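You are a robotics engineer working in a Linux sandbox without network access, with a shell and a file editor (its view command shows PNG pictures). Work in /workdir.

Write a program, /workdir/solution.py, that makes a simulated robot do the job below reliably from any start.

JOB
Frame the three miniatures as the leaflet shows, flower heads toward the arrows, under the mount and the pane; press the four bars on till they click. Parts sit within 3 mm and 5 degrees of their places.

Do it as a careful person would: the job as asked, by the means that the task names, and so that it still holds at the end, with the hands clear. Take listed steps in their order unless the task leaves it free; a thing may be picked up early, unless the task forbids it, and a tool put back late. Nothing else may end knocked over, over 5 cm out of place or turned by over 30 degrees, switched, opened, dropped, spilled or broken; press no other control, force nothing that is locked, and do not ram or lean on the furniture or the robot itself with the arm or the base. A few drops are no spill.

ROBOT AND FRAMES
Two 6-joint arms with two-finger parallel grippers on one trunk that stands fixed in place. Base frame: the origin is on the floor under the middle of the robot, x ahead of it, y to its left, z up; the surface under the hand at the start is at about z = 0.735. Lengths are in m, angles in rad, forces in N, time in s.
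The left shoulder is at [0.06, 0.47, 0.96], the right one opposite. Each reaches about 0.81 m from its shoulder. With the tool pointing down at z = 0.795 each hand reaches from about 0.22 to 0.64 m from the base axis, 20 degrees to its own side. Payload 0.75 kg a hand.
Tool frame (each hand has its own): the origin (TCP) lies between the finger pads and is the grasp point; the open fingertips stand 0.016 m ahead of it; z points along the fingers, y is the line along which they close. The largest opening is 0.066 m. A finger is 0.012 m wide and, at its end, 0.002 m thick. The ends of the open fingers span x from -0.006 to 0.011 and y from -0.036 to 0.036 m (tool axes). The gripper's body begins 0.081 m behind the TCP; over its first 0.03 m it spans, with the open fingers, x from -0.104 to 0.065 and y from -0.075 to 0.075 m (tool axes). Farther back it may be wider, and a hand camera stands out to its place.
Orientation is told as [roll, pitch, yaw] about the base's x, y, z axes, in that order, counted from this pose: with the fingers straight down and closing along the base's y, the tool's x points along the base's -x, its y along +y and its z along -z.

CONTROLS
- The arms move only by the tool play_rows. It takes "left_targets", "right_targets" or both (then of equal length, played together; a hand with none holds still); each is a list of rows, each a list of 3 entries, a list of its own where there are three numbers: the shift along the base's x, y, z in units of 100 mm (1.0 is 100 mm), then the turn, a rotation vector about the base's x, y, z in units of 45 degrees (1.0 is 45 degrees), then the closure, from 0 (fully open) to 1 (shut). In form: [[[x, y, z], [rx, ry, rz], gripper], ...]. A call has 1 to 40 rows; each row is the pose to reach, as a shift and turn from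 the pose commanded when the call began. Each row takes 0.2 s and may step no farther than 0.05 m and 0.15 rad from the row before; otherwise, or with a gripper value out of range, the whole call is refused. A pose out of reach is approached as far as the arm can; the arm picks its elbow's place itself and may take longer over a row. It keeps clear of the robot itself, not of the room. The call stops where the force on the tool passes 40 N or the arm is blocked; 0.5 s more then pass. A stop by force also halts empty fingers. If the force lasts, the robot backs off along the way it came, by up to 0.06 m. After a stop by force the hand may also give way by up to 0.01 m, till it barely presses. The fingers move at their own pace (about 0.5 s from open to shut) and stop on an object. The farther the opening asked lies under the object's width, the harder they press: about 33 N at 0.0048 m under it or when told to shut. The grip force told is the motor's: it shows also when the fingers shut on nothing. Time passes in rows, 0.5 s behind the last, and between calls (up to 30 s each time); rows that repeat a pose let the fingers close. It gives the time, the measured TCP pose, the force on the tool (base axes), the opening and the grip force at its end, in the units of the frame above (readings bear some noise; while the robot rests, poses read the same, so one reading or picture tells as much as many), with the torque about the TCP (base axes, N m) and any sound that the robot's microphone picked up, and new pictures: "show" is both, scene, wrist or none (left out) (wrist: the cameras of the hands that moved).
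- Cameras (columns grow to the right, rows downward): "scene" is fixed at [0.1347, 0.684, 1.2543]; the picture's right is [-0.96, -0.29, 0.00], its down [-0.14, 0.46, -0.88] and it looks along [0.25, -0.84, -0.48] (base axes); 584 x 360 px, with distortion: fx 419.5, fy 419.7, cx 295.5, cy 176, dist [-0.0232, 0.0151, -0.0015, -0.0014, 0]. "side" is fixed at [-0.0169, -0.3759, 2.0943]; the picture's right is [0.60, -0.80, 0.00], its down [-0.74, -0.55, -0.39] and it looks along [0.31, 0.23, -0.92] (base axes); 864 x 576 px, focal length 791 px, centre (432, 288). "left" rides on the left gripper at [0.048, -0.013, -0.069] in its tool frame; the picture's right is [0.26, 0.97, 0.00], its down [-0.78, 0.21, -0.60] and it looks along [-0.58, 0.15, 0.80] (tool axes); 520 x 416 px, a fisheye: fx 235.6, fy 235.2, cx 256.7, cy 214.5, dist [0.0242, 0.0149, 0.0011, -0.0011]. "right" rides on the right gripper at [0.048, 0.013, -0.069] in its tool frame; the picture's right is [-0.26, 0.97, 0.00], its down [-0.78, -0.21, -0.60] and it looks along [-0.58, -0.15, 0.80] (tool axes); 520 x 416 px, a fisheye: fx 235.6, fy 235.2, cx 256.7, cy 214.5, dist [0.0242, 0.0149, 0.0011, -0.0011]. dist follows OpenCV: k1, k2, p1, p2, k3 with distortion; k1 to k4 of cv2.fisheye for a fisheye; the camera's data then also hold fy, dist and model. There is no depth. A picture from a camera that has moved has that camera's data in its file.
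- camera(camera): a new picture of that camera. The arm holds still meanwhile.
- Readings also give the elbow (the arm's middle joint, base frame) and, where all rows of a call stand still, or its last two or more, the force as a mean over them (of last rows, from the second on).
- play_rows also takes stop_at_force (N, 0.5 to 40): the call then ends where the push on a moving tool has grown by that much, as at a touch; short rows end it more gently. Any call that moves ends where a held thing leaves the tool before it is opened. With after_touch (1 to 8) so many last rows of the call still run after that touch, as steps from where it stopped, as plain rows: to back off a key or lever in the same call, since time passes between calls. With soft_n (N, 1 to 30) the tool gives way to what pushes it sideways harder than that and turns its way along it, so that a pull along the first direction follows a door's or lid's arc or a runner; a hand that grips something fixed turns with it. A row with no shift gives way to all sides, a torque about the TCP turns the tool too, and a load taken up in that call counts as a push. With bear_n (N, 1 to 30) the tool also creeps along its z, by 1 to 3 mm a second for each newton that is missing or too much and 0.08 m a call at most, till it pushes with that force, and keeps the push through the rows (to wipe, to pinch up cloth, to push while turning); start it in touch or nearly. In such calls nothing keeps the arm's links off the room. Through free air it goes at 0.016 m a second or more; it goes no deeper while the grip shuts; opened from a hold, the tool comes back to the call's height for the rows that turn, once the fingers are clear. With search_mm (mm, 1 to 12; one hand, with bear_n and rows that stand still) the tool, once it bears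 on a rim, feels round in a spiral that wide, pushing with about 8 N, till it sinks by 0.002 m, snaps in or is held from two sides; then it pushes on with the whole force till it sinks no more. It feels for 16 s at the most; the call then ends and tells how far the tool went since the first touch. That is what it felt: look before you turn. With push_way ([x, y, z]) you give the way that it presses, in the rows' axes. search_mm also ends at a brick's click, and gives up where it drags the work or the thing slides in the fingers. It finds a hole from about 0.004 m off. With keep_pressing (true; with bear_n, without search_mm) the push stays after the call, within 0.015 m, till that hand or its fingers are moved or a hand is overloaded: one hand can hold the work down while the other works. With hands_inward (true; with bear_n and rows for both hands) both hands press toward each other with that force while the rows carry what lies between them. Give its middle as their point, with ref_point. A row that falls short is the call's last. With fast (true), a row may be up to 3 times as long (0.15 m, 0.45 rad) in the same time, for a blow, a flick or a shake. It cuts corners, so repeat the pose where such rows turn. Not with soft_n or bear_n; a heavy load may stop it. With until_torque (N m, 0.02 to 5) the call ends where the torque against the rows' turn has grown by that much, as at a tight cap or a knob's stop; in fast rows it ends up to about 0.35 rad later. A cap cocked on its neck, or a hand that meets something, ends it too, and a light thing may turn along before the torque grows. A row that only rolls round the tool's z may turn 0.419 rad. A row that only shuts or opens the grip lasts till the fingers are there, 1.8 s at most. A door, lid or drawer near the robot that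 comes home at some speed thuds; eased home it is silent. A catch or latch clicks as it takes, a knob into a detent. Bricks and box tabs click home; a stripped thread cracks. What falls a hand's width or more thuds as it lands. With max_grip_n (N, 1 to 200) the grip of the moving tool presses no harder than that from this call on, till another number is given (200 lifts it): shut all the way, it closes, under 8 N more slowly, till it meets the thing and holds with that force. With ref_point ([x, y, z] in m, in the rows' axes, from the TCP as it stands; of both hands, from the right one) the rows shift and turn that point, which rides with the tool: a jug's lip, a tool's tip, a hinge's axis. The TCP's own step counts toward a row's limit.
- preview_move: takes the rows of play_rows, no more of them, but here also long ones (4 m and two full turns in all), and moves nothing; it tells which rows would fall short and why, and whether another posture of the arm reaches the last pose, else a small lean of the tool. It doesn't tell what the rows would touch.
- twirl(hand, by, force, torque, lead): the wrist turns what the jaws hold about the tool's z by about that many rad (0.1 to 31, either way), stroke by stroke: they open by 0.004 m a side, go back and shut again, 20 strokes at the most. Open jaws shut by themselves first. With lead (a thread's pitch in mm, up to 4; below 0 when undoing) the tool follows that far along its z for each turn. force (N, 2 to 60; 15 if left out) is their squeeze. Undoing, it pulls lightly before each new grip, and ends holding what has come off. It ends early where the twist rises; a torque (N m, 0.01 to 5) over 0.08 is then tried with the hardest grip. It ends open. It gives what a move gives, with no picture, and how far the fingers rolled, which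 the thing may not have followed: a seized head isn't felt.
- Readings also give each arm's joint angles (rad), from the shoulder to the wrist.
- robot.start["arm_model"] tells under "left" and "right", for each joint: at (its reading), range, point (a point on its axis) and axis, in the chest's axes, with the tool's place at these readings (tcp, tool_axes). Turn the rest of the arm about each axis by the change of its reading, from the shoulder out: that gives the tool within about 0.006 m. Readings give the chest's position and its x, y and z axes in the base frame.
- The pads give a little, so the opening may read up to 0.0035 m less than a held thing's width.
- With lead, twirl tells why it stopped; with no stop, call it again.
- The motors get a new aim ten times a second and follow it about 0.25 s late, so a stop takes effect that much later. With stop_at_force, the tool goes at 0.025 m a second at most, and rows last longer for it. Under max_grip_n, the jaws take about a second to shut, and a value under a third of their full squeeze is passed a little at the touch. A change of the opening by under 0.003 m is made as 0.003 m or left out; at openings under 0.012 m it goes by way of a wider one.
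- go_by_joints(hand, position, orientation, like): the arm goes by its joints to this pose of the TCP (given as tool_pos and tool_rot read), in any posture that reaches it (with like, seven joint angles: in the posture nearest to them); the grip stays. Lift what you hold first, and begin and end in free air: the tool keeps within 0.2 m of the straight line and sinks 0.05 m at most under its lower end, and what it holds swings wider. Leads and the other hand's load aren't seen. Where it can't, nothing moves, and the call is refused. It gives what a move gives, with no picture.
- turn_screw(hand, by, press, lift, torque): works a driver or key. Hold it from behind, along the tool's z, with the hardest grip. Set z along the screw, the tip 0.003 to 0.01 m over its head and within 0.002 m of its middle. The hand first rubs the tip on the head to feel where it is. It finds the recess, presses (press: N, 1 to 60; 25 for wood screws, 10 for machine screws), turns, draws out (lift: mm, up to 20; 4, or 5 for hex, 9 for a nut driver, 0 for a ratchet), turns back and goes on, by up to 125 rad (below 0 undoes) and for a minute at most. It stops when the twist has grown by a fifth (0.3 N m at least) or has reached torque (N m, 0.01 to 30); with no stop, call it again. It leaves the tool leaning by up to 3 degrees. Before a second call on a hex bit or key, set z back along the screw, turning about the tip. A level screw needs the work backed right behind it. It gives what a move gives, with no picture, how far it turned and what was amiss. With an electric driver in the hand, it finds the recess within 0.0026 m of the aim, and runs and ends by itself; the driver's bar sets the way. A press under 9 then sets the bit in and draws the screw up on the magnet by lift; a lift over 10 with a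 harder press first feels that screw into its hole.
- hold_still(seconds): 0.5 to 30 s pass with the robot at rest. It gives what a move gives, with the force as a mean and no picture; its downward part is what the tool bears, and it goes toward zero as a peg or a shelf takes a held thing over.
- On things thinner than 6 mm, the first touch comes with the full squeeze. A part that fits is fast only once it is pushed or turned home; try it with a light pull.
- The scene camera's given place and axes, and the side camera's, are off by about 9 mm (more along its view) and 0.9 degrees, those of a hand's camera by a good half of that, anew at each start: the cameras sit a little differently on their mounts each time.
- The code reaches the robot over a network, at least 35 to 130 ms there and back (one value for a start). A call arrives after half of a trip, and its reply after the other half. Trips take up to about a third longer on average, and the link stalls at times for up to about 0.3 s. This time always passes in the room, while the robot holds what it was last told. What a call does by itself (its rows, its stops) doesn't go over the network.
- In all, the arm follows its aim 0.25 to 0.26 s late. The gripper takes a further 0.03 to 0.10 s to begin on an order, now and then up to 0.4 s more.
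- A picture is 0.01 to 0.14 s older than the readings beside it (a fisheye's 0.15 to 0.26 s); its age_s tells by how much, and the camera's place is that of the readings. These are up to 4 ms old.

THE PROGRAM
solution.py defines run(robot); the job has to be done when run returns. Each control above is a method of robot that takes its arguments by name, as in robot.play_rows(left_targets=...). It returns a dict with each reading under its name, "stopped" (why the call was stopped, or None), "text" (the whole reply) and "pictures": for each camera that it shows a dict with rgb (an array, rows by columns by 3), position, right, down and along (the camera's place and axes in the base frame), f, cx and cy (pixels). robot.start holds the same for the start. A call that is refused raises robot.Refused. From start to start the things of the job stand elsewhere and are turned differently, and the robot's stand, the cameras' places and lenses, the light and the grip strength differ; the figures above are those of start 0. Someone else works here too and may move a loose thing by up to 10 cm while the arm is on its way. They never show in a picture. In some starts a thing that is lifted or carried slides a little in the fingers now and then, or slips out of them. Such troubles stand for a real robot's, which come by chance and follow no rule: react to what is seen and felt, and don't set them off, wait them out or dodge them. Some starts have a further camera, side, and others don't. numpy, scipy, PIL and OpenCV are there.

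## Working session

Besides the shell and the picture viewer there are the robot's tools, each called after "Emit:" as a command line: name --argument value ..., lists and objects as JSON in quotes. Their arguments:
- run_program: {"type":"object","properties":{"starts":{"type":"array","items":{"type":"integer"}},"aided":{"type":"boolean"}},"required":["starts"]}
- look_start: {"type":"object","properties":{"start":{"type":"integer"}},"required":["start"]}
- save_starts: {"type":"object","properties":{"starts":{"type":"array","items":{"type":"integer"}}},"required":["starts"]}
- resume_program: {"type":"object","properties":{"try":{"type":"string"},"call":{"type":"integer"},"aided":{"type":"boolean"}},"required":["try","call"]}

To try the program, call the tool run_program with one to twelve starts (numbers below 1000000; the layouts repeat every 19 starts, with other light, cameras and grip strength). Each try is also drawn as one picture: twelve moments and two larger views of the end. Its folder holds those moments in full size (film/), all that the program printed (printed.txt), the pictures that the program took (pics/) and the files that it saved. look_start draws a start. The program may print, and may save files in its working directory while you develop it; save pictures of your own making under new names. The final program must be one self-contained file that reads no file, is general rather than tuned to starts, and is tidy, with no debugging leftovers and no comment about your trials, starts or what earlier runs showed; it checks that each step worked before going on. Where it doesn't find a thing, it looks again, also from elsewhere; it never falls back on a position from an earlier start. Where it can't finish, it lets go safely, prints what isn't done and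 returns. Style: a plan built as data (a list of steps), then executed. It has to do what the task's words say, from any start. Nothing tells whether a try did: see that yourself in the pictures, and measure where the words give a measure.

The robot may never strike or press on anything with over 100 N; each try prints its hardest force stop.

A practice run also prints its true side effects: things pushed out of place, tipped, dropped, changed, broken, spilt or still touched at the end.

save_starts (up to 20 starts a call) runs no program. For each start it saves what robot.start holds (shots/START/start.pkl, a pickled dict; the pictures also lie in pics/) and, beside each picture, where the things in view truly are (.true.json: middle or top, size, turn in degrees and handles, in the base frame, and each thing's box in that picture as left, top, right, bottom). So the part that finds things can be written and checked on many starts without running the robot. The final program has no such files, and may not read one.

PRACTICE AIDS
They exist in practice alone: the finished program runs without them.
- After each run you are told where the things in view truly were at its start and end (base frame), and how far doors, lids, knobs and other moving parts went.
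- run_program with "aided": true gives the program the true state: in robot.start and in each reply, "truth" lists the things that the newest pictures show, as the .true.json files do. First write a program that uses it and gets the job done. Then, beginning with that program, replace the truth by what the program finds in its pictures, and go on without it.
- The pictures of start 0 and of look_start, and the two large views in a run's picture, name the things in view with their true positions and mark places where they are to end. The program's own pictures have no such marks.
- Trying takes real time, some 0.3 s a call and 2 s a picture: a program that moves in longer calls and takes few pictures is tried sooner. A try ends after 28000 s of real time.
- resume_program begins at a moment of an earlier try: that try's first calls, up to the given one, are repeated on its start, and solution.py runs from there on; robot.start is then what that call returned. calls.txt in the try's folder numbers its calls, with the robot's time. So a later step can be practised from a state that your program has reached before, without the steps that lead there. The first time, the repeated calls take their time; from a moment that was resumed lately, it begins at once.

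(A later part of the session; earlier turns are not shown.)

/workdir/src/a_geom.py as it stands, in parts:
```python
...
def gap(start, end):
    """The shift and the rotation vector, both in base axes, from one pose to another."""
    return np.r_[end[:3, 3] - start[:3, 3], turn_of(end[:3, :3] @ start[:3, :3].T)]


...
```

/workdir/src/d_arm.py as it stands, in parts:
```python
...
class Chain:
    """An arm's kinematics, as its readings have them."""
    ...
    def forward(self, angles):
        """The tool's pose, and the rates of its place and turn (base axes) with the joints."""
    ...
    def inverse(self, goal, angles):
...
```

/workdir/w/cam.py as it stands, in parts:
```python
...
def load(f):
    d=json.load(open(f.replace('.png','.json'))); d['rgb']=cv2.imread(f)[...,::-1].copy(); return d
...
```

View /workdir/w/a.png

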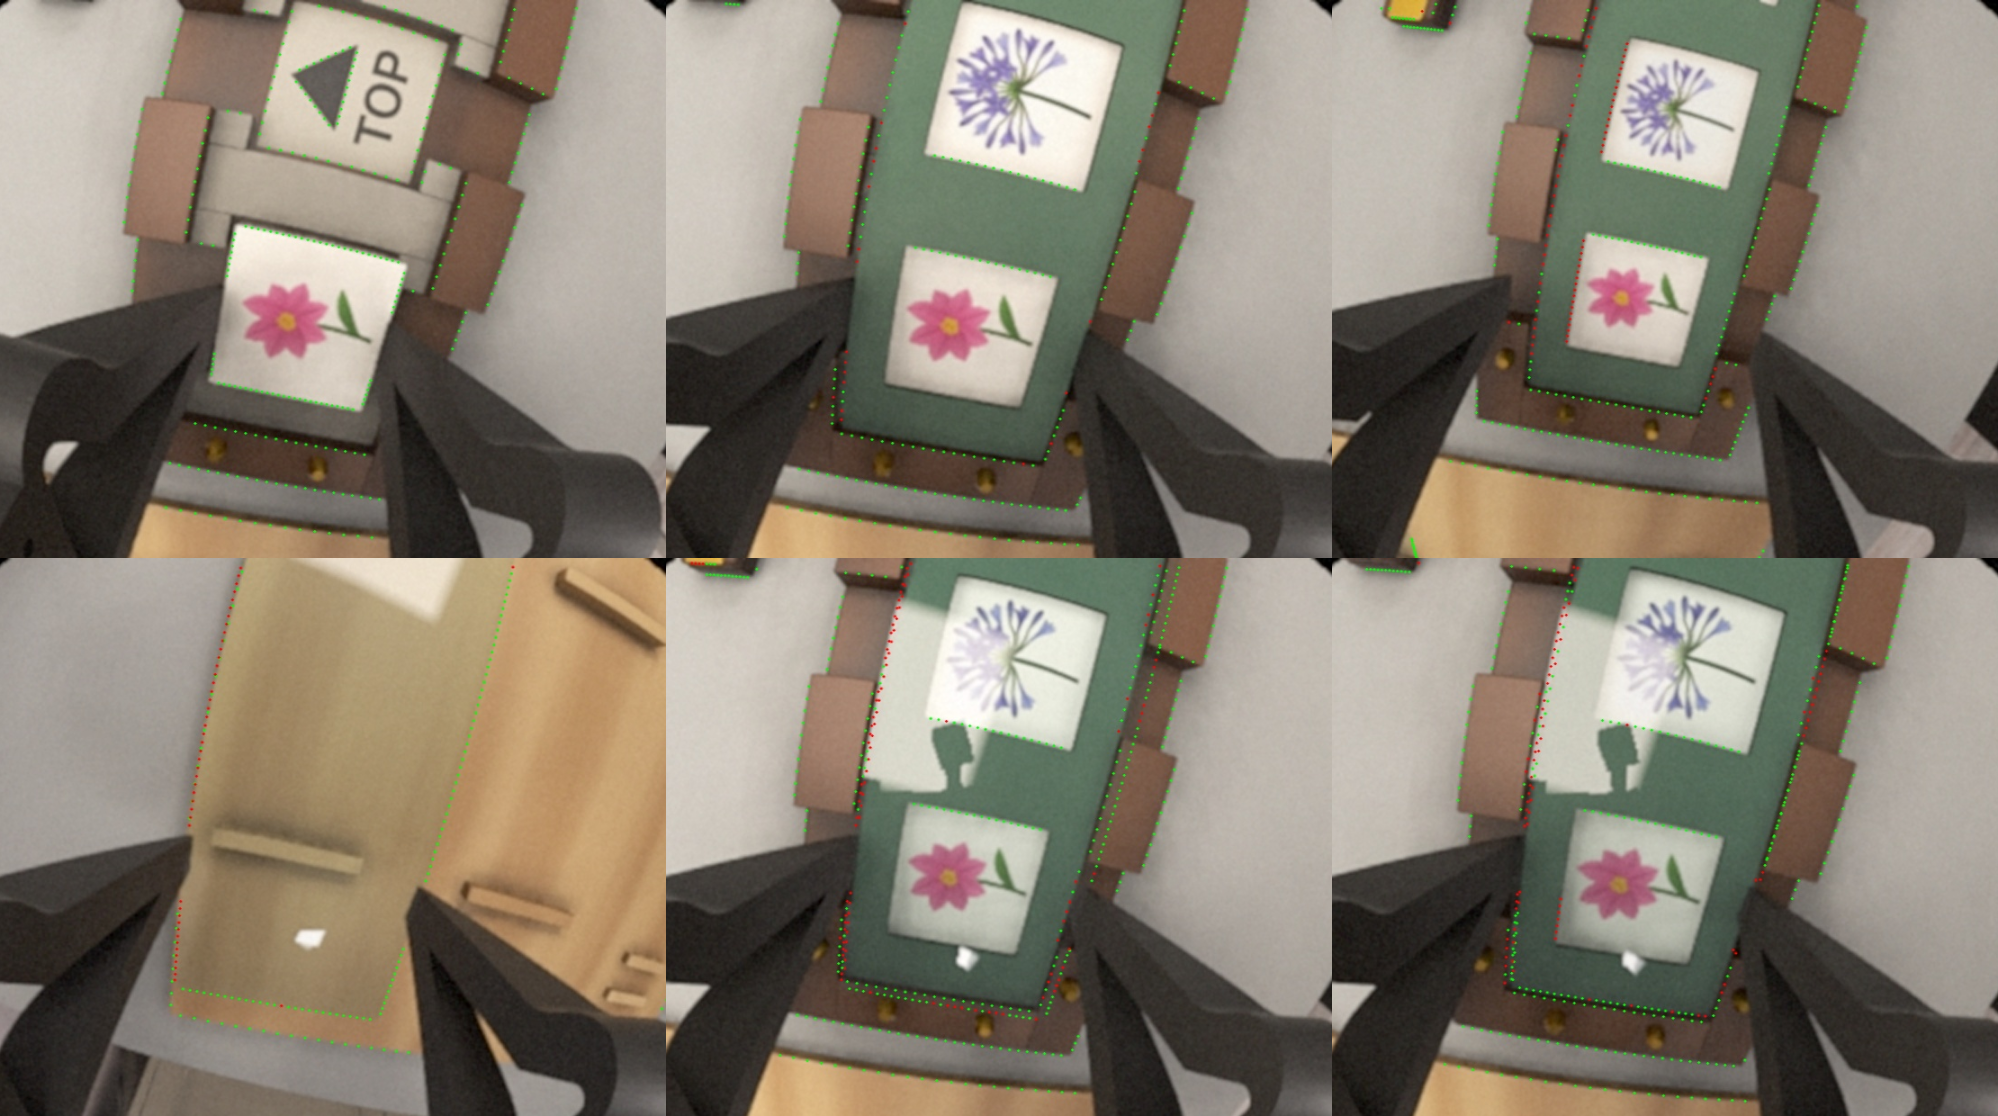

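View /workdir/w/b.png

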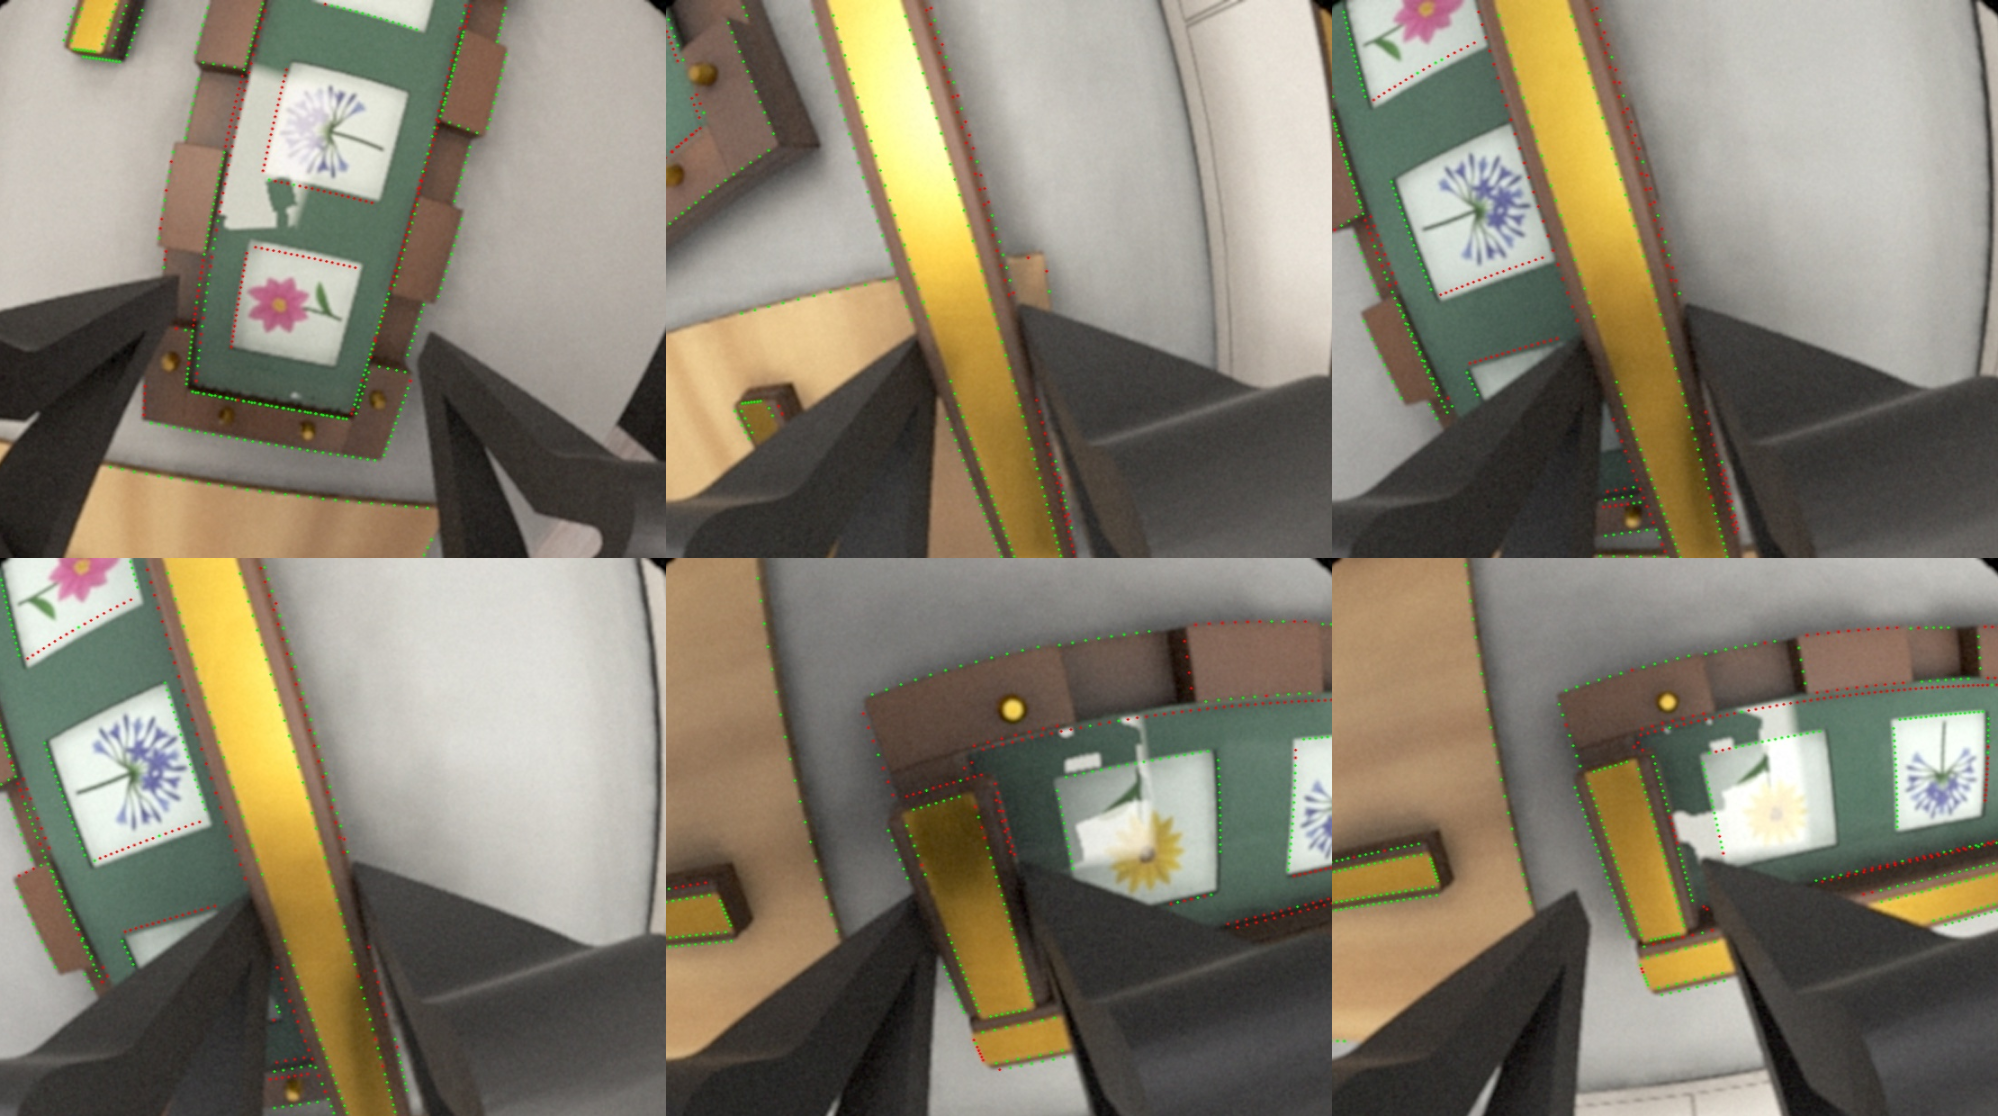

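```bash
cd /workdir; sed -n '20,24p' runs/006_start7/calls.txt | cut -c1-400; cat > w/k10.py <<'E'
exec(open('/workdir/w/dev.py').read())
L=pickle.load(open('/workdir/runs/006_start7/log.pkl','rb'))
st=pickle.load(open('/workdir/shots/7/start.pkl','rb')); c=Chain(st,'right')
R=[]
for a,b in zip(L,L[1:]):
    if b[0] in('hold6','ramp'):
        da=gap(a[2],b[2]); dr=gap(a[3],b[3]); u=np.r_[[.1]*3,[np.pi/4]*3]
        qa=c.inverse(b[2],b[4])-c.inverse(a[2],a[4]); qr=b[4]-a[4]
        R.append((da,dr,da/u,qa,qr,(c.inverse(b[2],b[4])-b[4])))
np.set_printoptions(precision=1)
for r in R[:34]: print(r[3]*1e3,r[4]*1e3,r[5]*1e3)
E
python3 w/k10.py
```

```text
20 39.8 s play_rows
21 42.0 s play_rows
22 44.5 s hold_still
23 46.7 s play_rows
24 48.8 s play_rows
[ -2.3 -35.2  20.9  -8.9 -16.9  14.9] [-2.9 -2.1  4.5 -3.1 -9.5 12.2] [-10.2  -9.8 -11.   17.5 -12.1 -12.5]
[ 7.  35.4  4.1 -2.5 -2.4 -5.4] [  4.    2.6   6.4 -12.   -4.4   1.3] [ -7.1  23.1 -13.3  27.  -10.1 -19.2]
[ -7.  -34.1 -15.4  10.2   7.3  -1.1] [ -3.6   0.6 -15.1  11.3  13.6  -4.6] [-10.6 -11.7 -13.5  25.9 -16.3 -15.7]
[ 5.2 -1.3 17.1 -7.7 -9.3  7.8] [ -0.2  -2.8  12.3  -2.4 -15.8   1.6] [ -5.1 -10.2  -8.7  20.6  -9.8  -9.5]
[  4.6  42.4 -37.6   4.1  23.6 -15.5] [  4.7  11.4 -26.3   1.6  22.   -2.9] [ -5.6  21.7 -21.3  23.   -7.9 -20.5]
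[ -4.4 -34.2  10.1  -4.2  -2.3  -2.8] [ 0.3 -0.7  4.9 -4.5 -2.7 -7.1] [-10.3 -11.7 -16.   23.3  -7.5 -16.2]
[ -0.8  -0.7 -10.1   8.2   2.4   8.6] [-1.9 -1.7 -8.3  6.7  6.3  6.8] [ -9.2 -10.8 -17.8  24.8 -11.4 -14.3]
[ 5.8 34.1 12.9 -7.6 -5.3 -8.9] [ 4.4  1.3  6.4 -6.8 -6.9 -2.3] [ -7.8  22.  -11.3  23.9  -9.7 -20.9]
[ -3.6 -39.3   4.3   6.6   3.6  22.8] [-0.3 -1.1  1.8  2.5  7.1 14.9] [-10.9 -17.3  -9.1  27.3 -13.9 -10.6]
[ 1.2 -4.2  0.6 -4.2 -4.   0.7] [-0.1 -1.2 -0.3 -0.  -1.3  4.9] [ -9.6 -20.3  -8.2  23.1 -16.5 -14.7]
[ 0.7 -2.9  0.7  0.2 -2.3 -8.3] [ -0.5  -1.6   1.4   2.1  -4.9 -10.2] [ -8.3 -21.7  -9.   21.2 -14.  -12.8]
[  2.3  -2.  -10.5  -1.3   2.9   9.3] [-0.1 -0.9 -1.5 -3.9 -1.  10.2] [ -5.9 -22.8 -18.   23.8 -10.  -13.7]
[-13.8  -9.6  27.8   5.9  -9.7 -20.3] [ -8.8 -10.8  23.    1.6 -12.3 -11.4] [-10.9 -20.5 -11.   27.5  -7.3 -22.4]
[ -0.2  38.1 -10.4  -5.3   4.3  -1.5] [-2.1  0.1 -0.5 -1.5  1.9 -3.6] [ -9.   17.5 -20.8  23.7  -4.8 -20.3]
[ 5.3  1.  -1.5  5.1  2.8 -0.2] [ 2.9  0.4 -0.4  0.  -0.  -2.1] [ -6.7  18.1 -21.9  28.8  -2.  -18.4]
[-4.9  0.5 -1.   0.5  2.9  7.3] [-2.5  0.2 -3.7  4.6  7.6  3.9] [ -9.   18.3 -19.2  24.7  -6.7 -15. ]
[  8.8  11.7 -10.9  -6.2  -3.7  -8. ] [ 3.8  9.6 -8.1 -3.8 -5.  -7.9] [ -3.9  19.2 -19.5  22.3  -6.6 -15. ]
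[ 0.8  0.3 10.7  2.4  3.3  7.5] [ 2.   1.3 -1.  -0.7  8.9  2.3] [ -5.1  18.2  -7.9  25.4 -12.2  -9.8]
[ -4.4 -39.    1.6   2.2  -5.7   1.5] [ 0.  -1.9  6.4 -0.  -7.3  5. ] [ -9.5 -18.9 -12.7  27.6 -10.5 -13.3]
[ -0.3  39.  -12.3   0.5  -0.3  -6.8] [-0.3  1.6 -4.   4.5 -1.9 -1.9] [ -9.6  18.5 -20.9  23.6  -9.  -18.2]
[  7.6 -59.4  42.5  -6.2  -9.8  -1.5] [  2.6 -19.   30.3  -2.9  -2.8  -1.4] [ -4.9 -22.   -8.9  21.9 -14.3 -19.1]
[ 0.3 -0.8  0.2  4.9 -2.5 -0.6] [ 1.4 -1.4  0.  -0.  -0.1 -0.6] [ -6.  -21.4  -8.7  26.8 -16.8 -19.1]
[-4.7 -1.   0.7  0.5 -2.9  0.7] [-1.8 -2.4  2.6  3.7 -8.  -3.1] [ -8.9 -19.9 -10.7  23.6 -11.7 -15.3]
[  4.6  39.1 -11.6  -5.8   3.8   4.9] [ 1.5  2.  -4.3 -6.9 -1.1  4. ] [ -5.7  17.2 -18.   24.6  -6.7 -14.3]
[ -7.1   9.4 -24.    5.6  18.9 -15.4] [ -1.1   8.2 -25.7   2.3  22.5  -7.9] [-11.8  18.3 -16.4  26.4  -8.6 -19.3]
[-1.4  0.3 10.6 -2.  -3.5  1.9] [-3.1  0.5  8.1  2.3 -7.8 -2.9] [-10.   18.2 -13.9  22.1  -4.4 -14.4]
[  4.7  -4.6 -12.   -2.1   6.1   3.8] [ 1.2 -0.2 -3.5 -4.5  5.2  2.8] [ -6.6  13.8 -22.3  24.5  -3.4 -13.4]
[-4.4  4.7 -0.9  5.2  0.9 -2.9] [-0.7  1.1 -3.8  0.8  2.  -1. ] [-10.4  17.4 -19.4  28.9  -4.4 -15.3]
[ 5.9  7.  -6.   1.1 -3.  16.3] [ 0.1  1.6 -4.7  6.7 -0.5 10.8] [ -4.4  22.3 -20.5  23.3  -6.6  -9.7]
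[ 1.2  2.9  3.9 -5.9  1.9  1.6] [ 2.9  4.6 -0.9 -7.5  2.1  4.4] [ -6.1  20.7 -15.7  24.8  -6.9 -12.6]
[-4.8 -7.4  5.6  4.7 -2.7 -6.2] [-1.9 -0.8  2.2  7.5 -0.1 -5.5] [ -9.   14.1 -12.3  22.   -9.5 -13.3]
[  4.8   7.6 -10.3  -5.8  -1.5   7.8] [ 1.2  2.7 -3.9 -4.6 -3.   2.8] [ -5.4  19.  -18.7  20.8  -8.   -8.3]
[  4.9 -45.7  24.8  -0.3  -8.    7.7] [ 4.6 -3.3 15.  -4.4 -5.9 14.1] [ -5.4 -24.5  -7.7  24.9 -10.2 -15.2]
[-2.9 -4.2  0.8  5.3 -0.6 -6.7] [ 0.4 -2.2 -1.2  0.   3.5  0.4] [ -8.8 -26.5  -5.7  30.2 -14.3 -22.3]
```

```bash
cd /workdir; python3 - <<'E'
import cv2,numpy as np,glob
F=sorted(f for f in glob.glob('runs/007_start1/pics/*.png') if not f.split('/')[-1].startswith('000')); F.sort(key=lambda f:int(f.split('/')[-1].split('_')[0])); print(len(F))
def m(ns,out,crop=(150,0,400,260),cols=3,s=2.7):
    ims=[cv2.resize((255*(cv2.imread(F[n-1])[crop[1]:crop[3],crop[0]:crop[2]]/255)**.7).astype(np.uint8),None,fx=s,fy=s,interpolation=cv2.INTER_CUBIC) for n in ns]
    cv2.imwrite(out,np.vstack([np.hstack(ims[k:k+cols]) for k in range(0,len(ims),cols)]))
m([63,65,66,52,53,59],'w/a.png',(110,0,360,260))
E
```

```text
182
```

View /workdir/w/a.png

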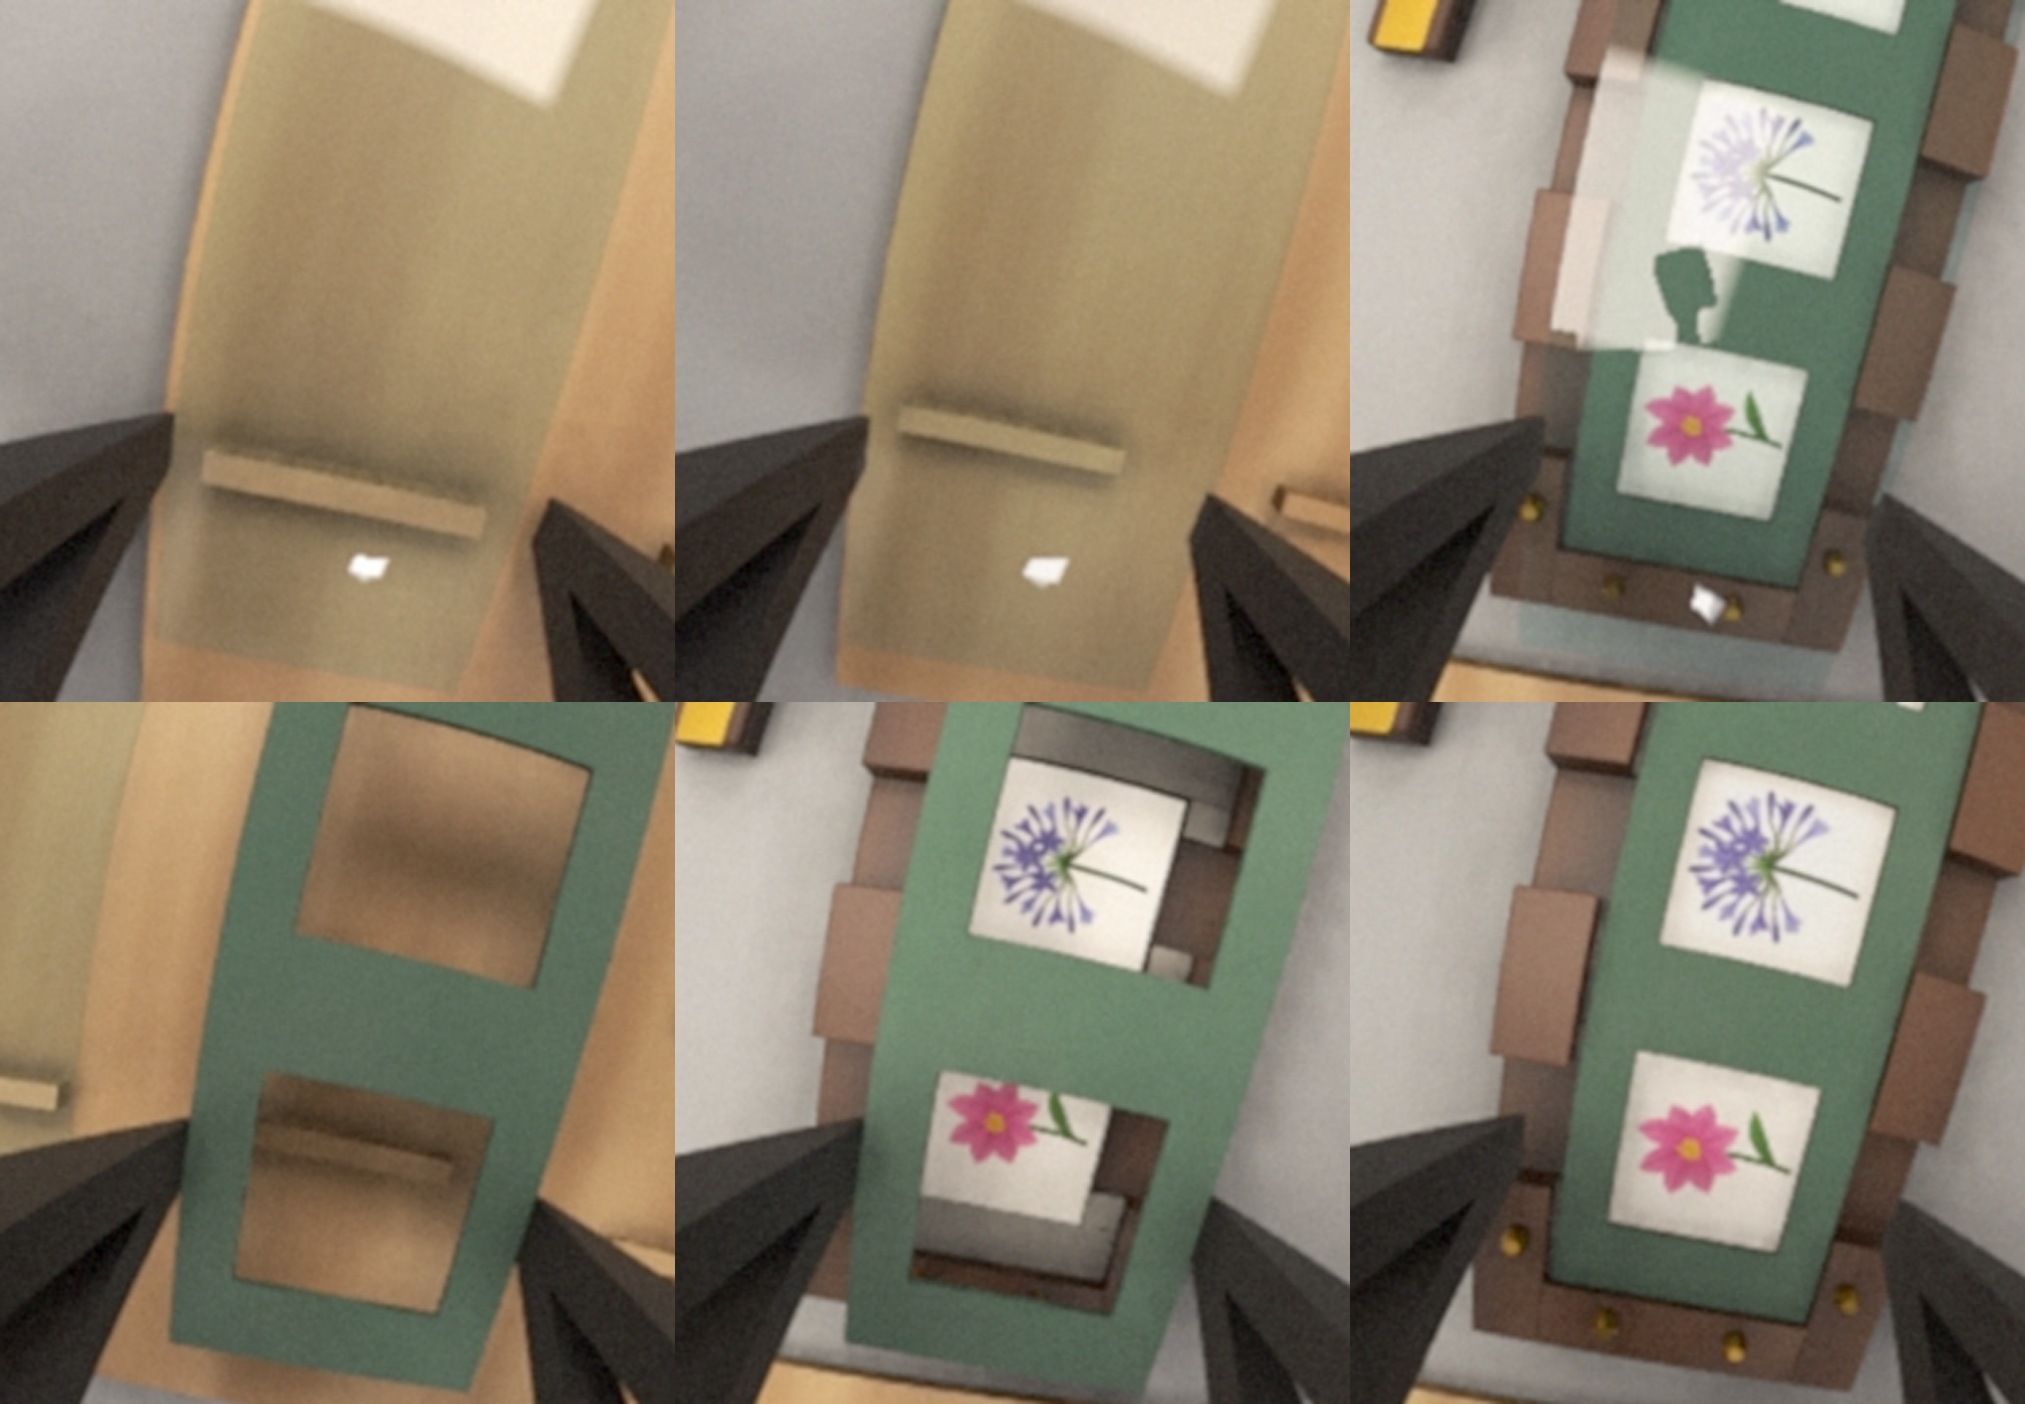

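```bash
cd /workdir
cat > w/k11.py <<'E'
exec(open('/workdir/w/dev.py').read())
st=pickle.load(open('/workdir/shots/7/start.pkl','rb')); c=Chain(st,'right')
for run in('005','006'):
    L=pickle.load(open(f'/workdir/runs/{run}_start7/log.pkl','rb')); A=[];B=[]
    for b in L:
        r=b[-1]
        if b[0] in('big','touch','press') or r.get('stopped'): continue
        F=r.get('right_mean force',r['right_contact_force']); tau=c.forward(b[4])[1].T@np.r_[F,r['right_wrist_torque']]
        A.append(c.inverse(b[2],b[4])-b[4]); B.append(tau)
    A=np.array(A);B=np.array(B); A-=A.mean(0); B-=B.mean(0)
    K=np.linalg.lstsq(A,B,rcond=None)[0].T; print(K.round(0)); print('res',(B-A@K.T).std(0),'tau',B.std(0),'lag',A.std(0)*1e3)
L=pickle.load(open(f'/workdir/runs/005_start7/log.pkl','rb'))
for b in L:
    if b[0] in('touch','press'):
        r=b[-1];F=r.get('right_mean force',r['right_contact_force']); print(b[0],(c.inverse(b[2],b[4])-b[4])*1e3,c.forward(b[4])[1].T@np.r_[F,r['right_wrist_torque']],F)
E
python3 w/k11.py
```

```text
[[ -75.   -1.    0.  -11.   -1.    8.]
 [  -7.  -48. -226.    8. -194.  -26.]
 [ -14.   60. -384.   19. -408.  -48.]
 [ -27.   -0.    2.  -14.    1.   -2.]
 [  -8.   71. -209.   11. -246.  -26.]
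 [  -3.    0.    1.   -4.    1.   -3.]]
res [0.25 0.81 1.58 0.1  0.85 0.03] tau [0.28 1.11 2.58 0.11 1.74 0.03] lag [ 1.76 13.81  5.53  2.34  3.99  3.23]
[[ -82.   -1.   -3.  -20.    4.    6.]
 [ -52.  -40. -211.  101. -267.   44.]
 [ -99.   74. -330.  184. -505.   81.]
 [ -20.    0.    1.   -6.    2.   -0.]
 [ -49.   78. -167.   93. -278.   39.]
 [  -1.    0.   -0.   -2.   -1.   -3.]]
res [0.21 0.73 1.51 0.09 0.85 0.03] tau [0.24 1.07 2.23 0.09 1.52 0.03] lag [ 1.55 13.44  4.4   1.96  3.26  2.99]
touch [-10.87  28.97  -9.36  33.39 -20.12 -37.96] [ 0.04 -1.59 -0.99 -0.08  0.04 -0.05] [0.6, 0.9, 3.7]
touch [ -7.86  28.2   -9.75  31.09 -19.47 -34.54] [ 0.04 -2.22 -1.75 -0.   -0.24 -0.03] [1.4, 2.2, 4.5]
touch [ -9.72  26.61 -17.76  37.43 -21.56 -39.92] [-0.26  0.77  4.   -0.04  2.2   0.02] [-6.1, -10.4, 3.3]
touch [-14.7   28.85 -12.93  40.66 -14.74 -43.73] [ 0.46 -1.61 -1.51  0.09 -0.27 -0.02] [0.7, 2.9, 3.0]
touch [ -8.04  26.28 -18.88  39.23 -17.58 -37.52] [-0.15  0.58  3.6  -0.18  1.96 -0.09] [-5.6, -9.6, 3.3]
touch [ -8.25  29.59 -12.1   37.83 -20.18 -36.85] [-0.24 -2.28 -1.8  -0.18 -0.28 -0.04] [2.0, 1.9, 4.5]
touch [ -8.45  31.68 -26.28  34.93 -21.96 -39.38] [-0.03 -1.61  2.68  0.09  2.37  0.07] [-5.9, -8.9, 9.3]
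touch [-11.1   36.34 -26.52  38.15 -24.72 -39.57] [-0.01 -1.9   3.68 -0.05  2.92 -0.01] [-8.0, -12.4, 11.3]
touch [ -8.07  40.62 -25.99  33.7  -29.54 -36.36] [-0.66 -4.02  2.06 -0.11  2.81  0.07] [-5.5, -10.9, 15.8]
touch [ -7.89  45.1  -25.84  33.88 -34.16 -36.42] [-0.63 -5.69  1.99 -0.08  3.27  0.1 ] [-6.9, -12.8, 20.7]
touch [ -7.89  49.7  -25.96  34.05 -38.64 -36.66] [-0.39 -6.85  2.33 -0.02  3.89  0.06] [-8.8, -14.9, 24.8]
press [-11.73   8.57 -15.52  35.3  -18.21 -35.64] [ 0.63 -0.53 -0.66  0.13 -0.35 -0.06] [-0.5, 1.6, 0.4]
press [-11.2   26.17  -9.53  34.17 -16.57 -34.31] [ 0.14 -5.91 -4.53  0.01 -0.88 -0.02] [3.0, 5.1, 11.3]
press [-10.43  44.38  -4.35  32.24 -13.91 -32.14] [-0.05 -9.6  -7.25 -0.05 -1.56  0.  ] [4.9, 7.3, 18.1]
press [-10.35  61.95   2.17  31.9  -13.59 -31.81] [ -0.32 -13.36  -9.68  -0.11  -2.02   0.  ] [6.4, 8.5, 25.6]
press [-10.09  79.37   8.96  31.57 -13.41 -31.29] [ -0.02 -16.52 -10.97  -0.04  -1.89  -0.04] [5.5, 8.2, 33.1]
press [-11.86   8.71 -15.35  36.65 -17.81 -42.84] [-0.07 -0.33 -0.85  0.04 -0.58  0.03] [1.1, 1.5, -0.6]
```

```bash
cd /workdir; ls; wc -l src/*.py w/*.py
```

```text
pics
runs
shots
solution.py
src
start0
w
    94 src/a_geom.py
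   191 src/b_shapes.py
   194 src/c_track.py
   137 src/d_arm.py
   138 src/e_scene.py
    32 src/f_move.py
    85 src/g_plan.py
   128 src/h_job.py
    14 w/an1.py
    12 w/an2.py
    43 w/ba.py
    34 w/ba1.py
    33 w/base0.py
    23 w/cam.py
    59 w/dbg.py
    26 w/dev.py
    28 w/f1.py
    15 w/f2.py
    26 w/f3.py
    20 w/f4.py
    36 w/f5.py
    14 w/g1.py
    11 w/g2.py
    17 w/k1.py
    11 w/k10.py
    15 w/k11.py
    47 w/k2.py
    16 w/k3.py
     9 w/k4.py
    21 w/k5.py
     9 w/k6.py
     9 w/k7.py
    24 w/k8.py
    12 w/k9.py
    29 w/kin.py
    15 w/mont.py
    15 w/plot.py
    38 w/s1.py
    43 w/s2.py
    65 w/s3.py
    12 w/t1.py
    18 w/t2.py
    48 w/x1.py
    35 w/x2.py
    12 w/x3.py
    15 w/zoom.py
  1928 total
```

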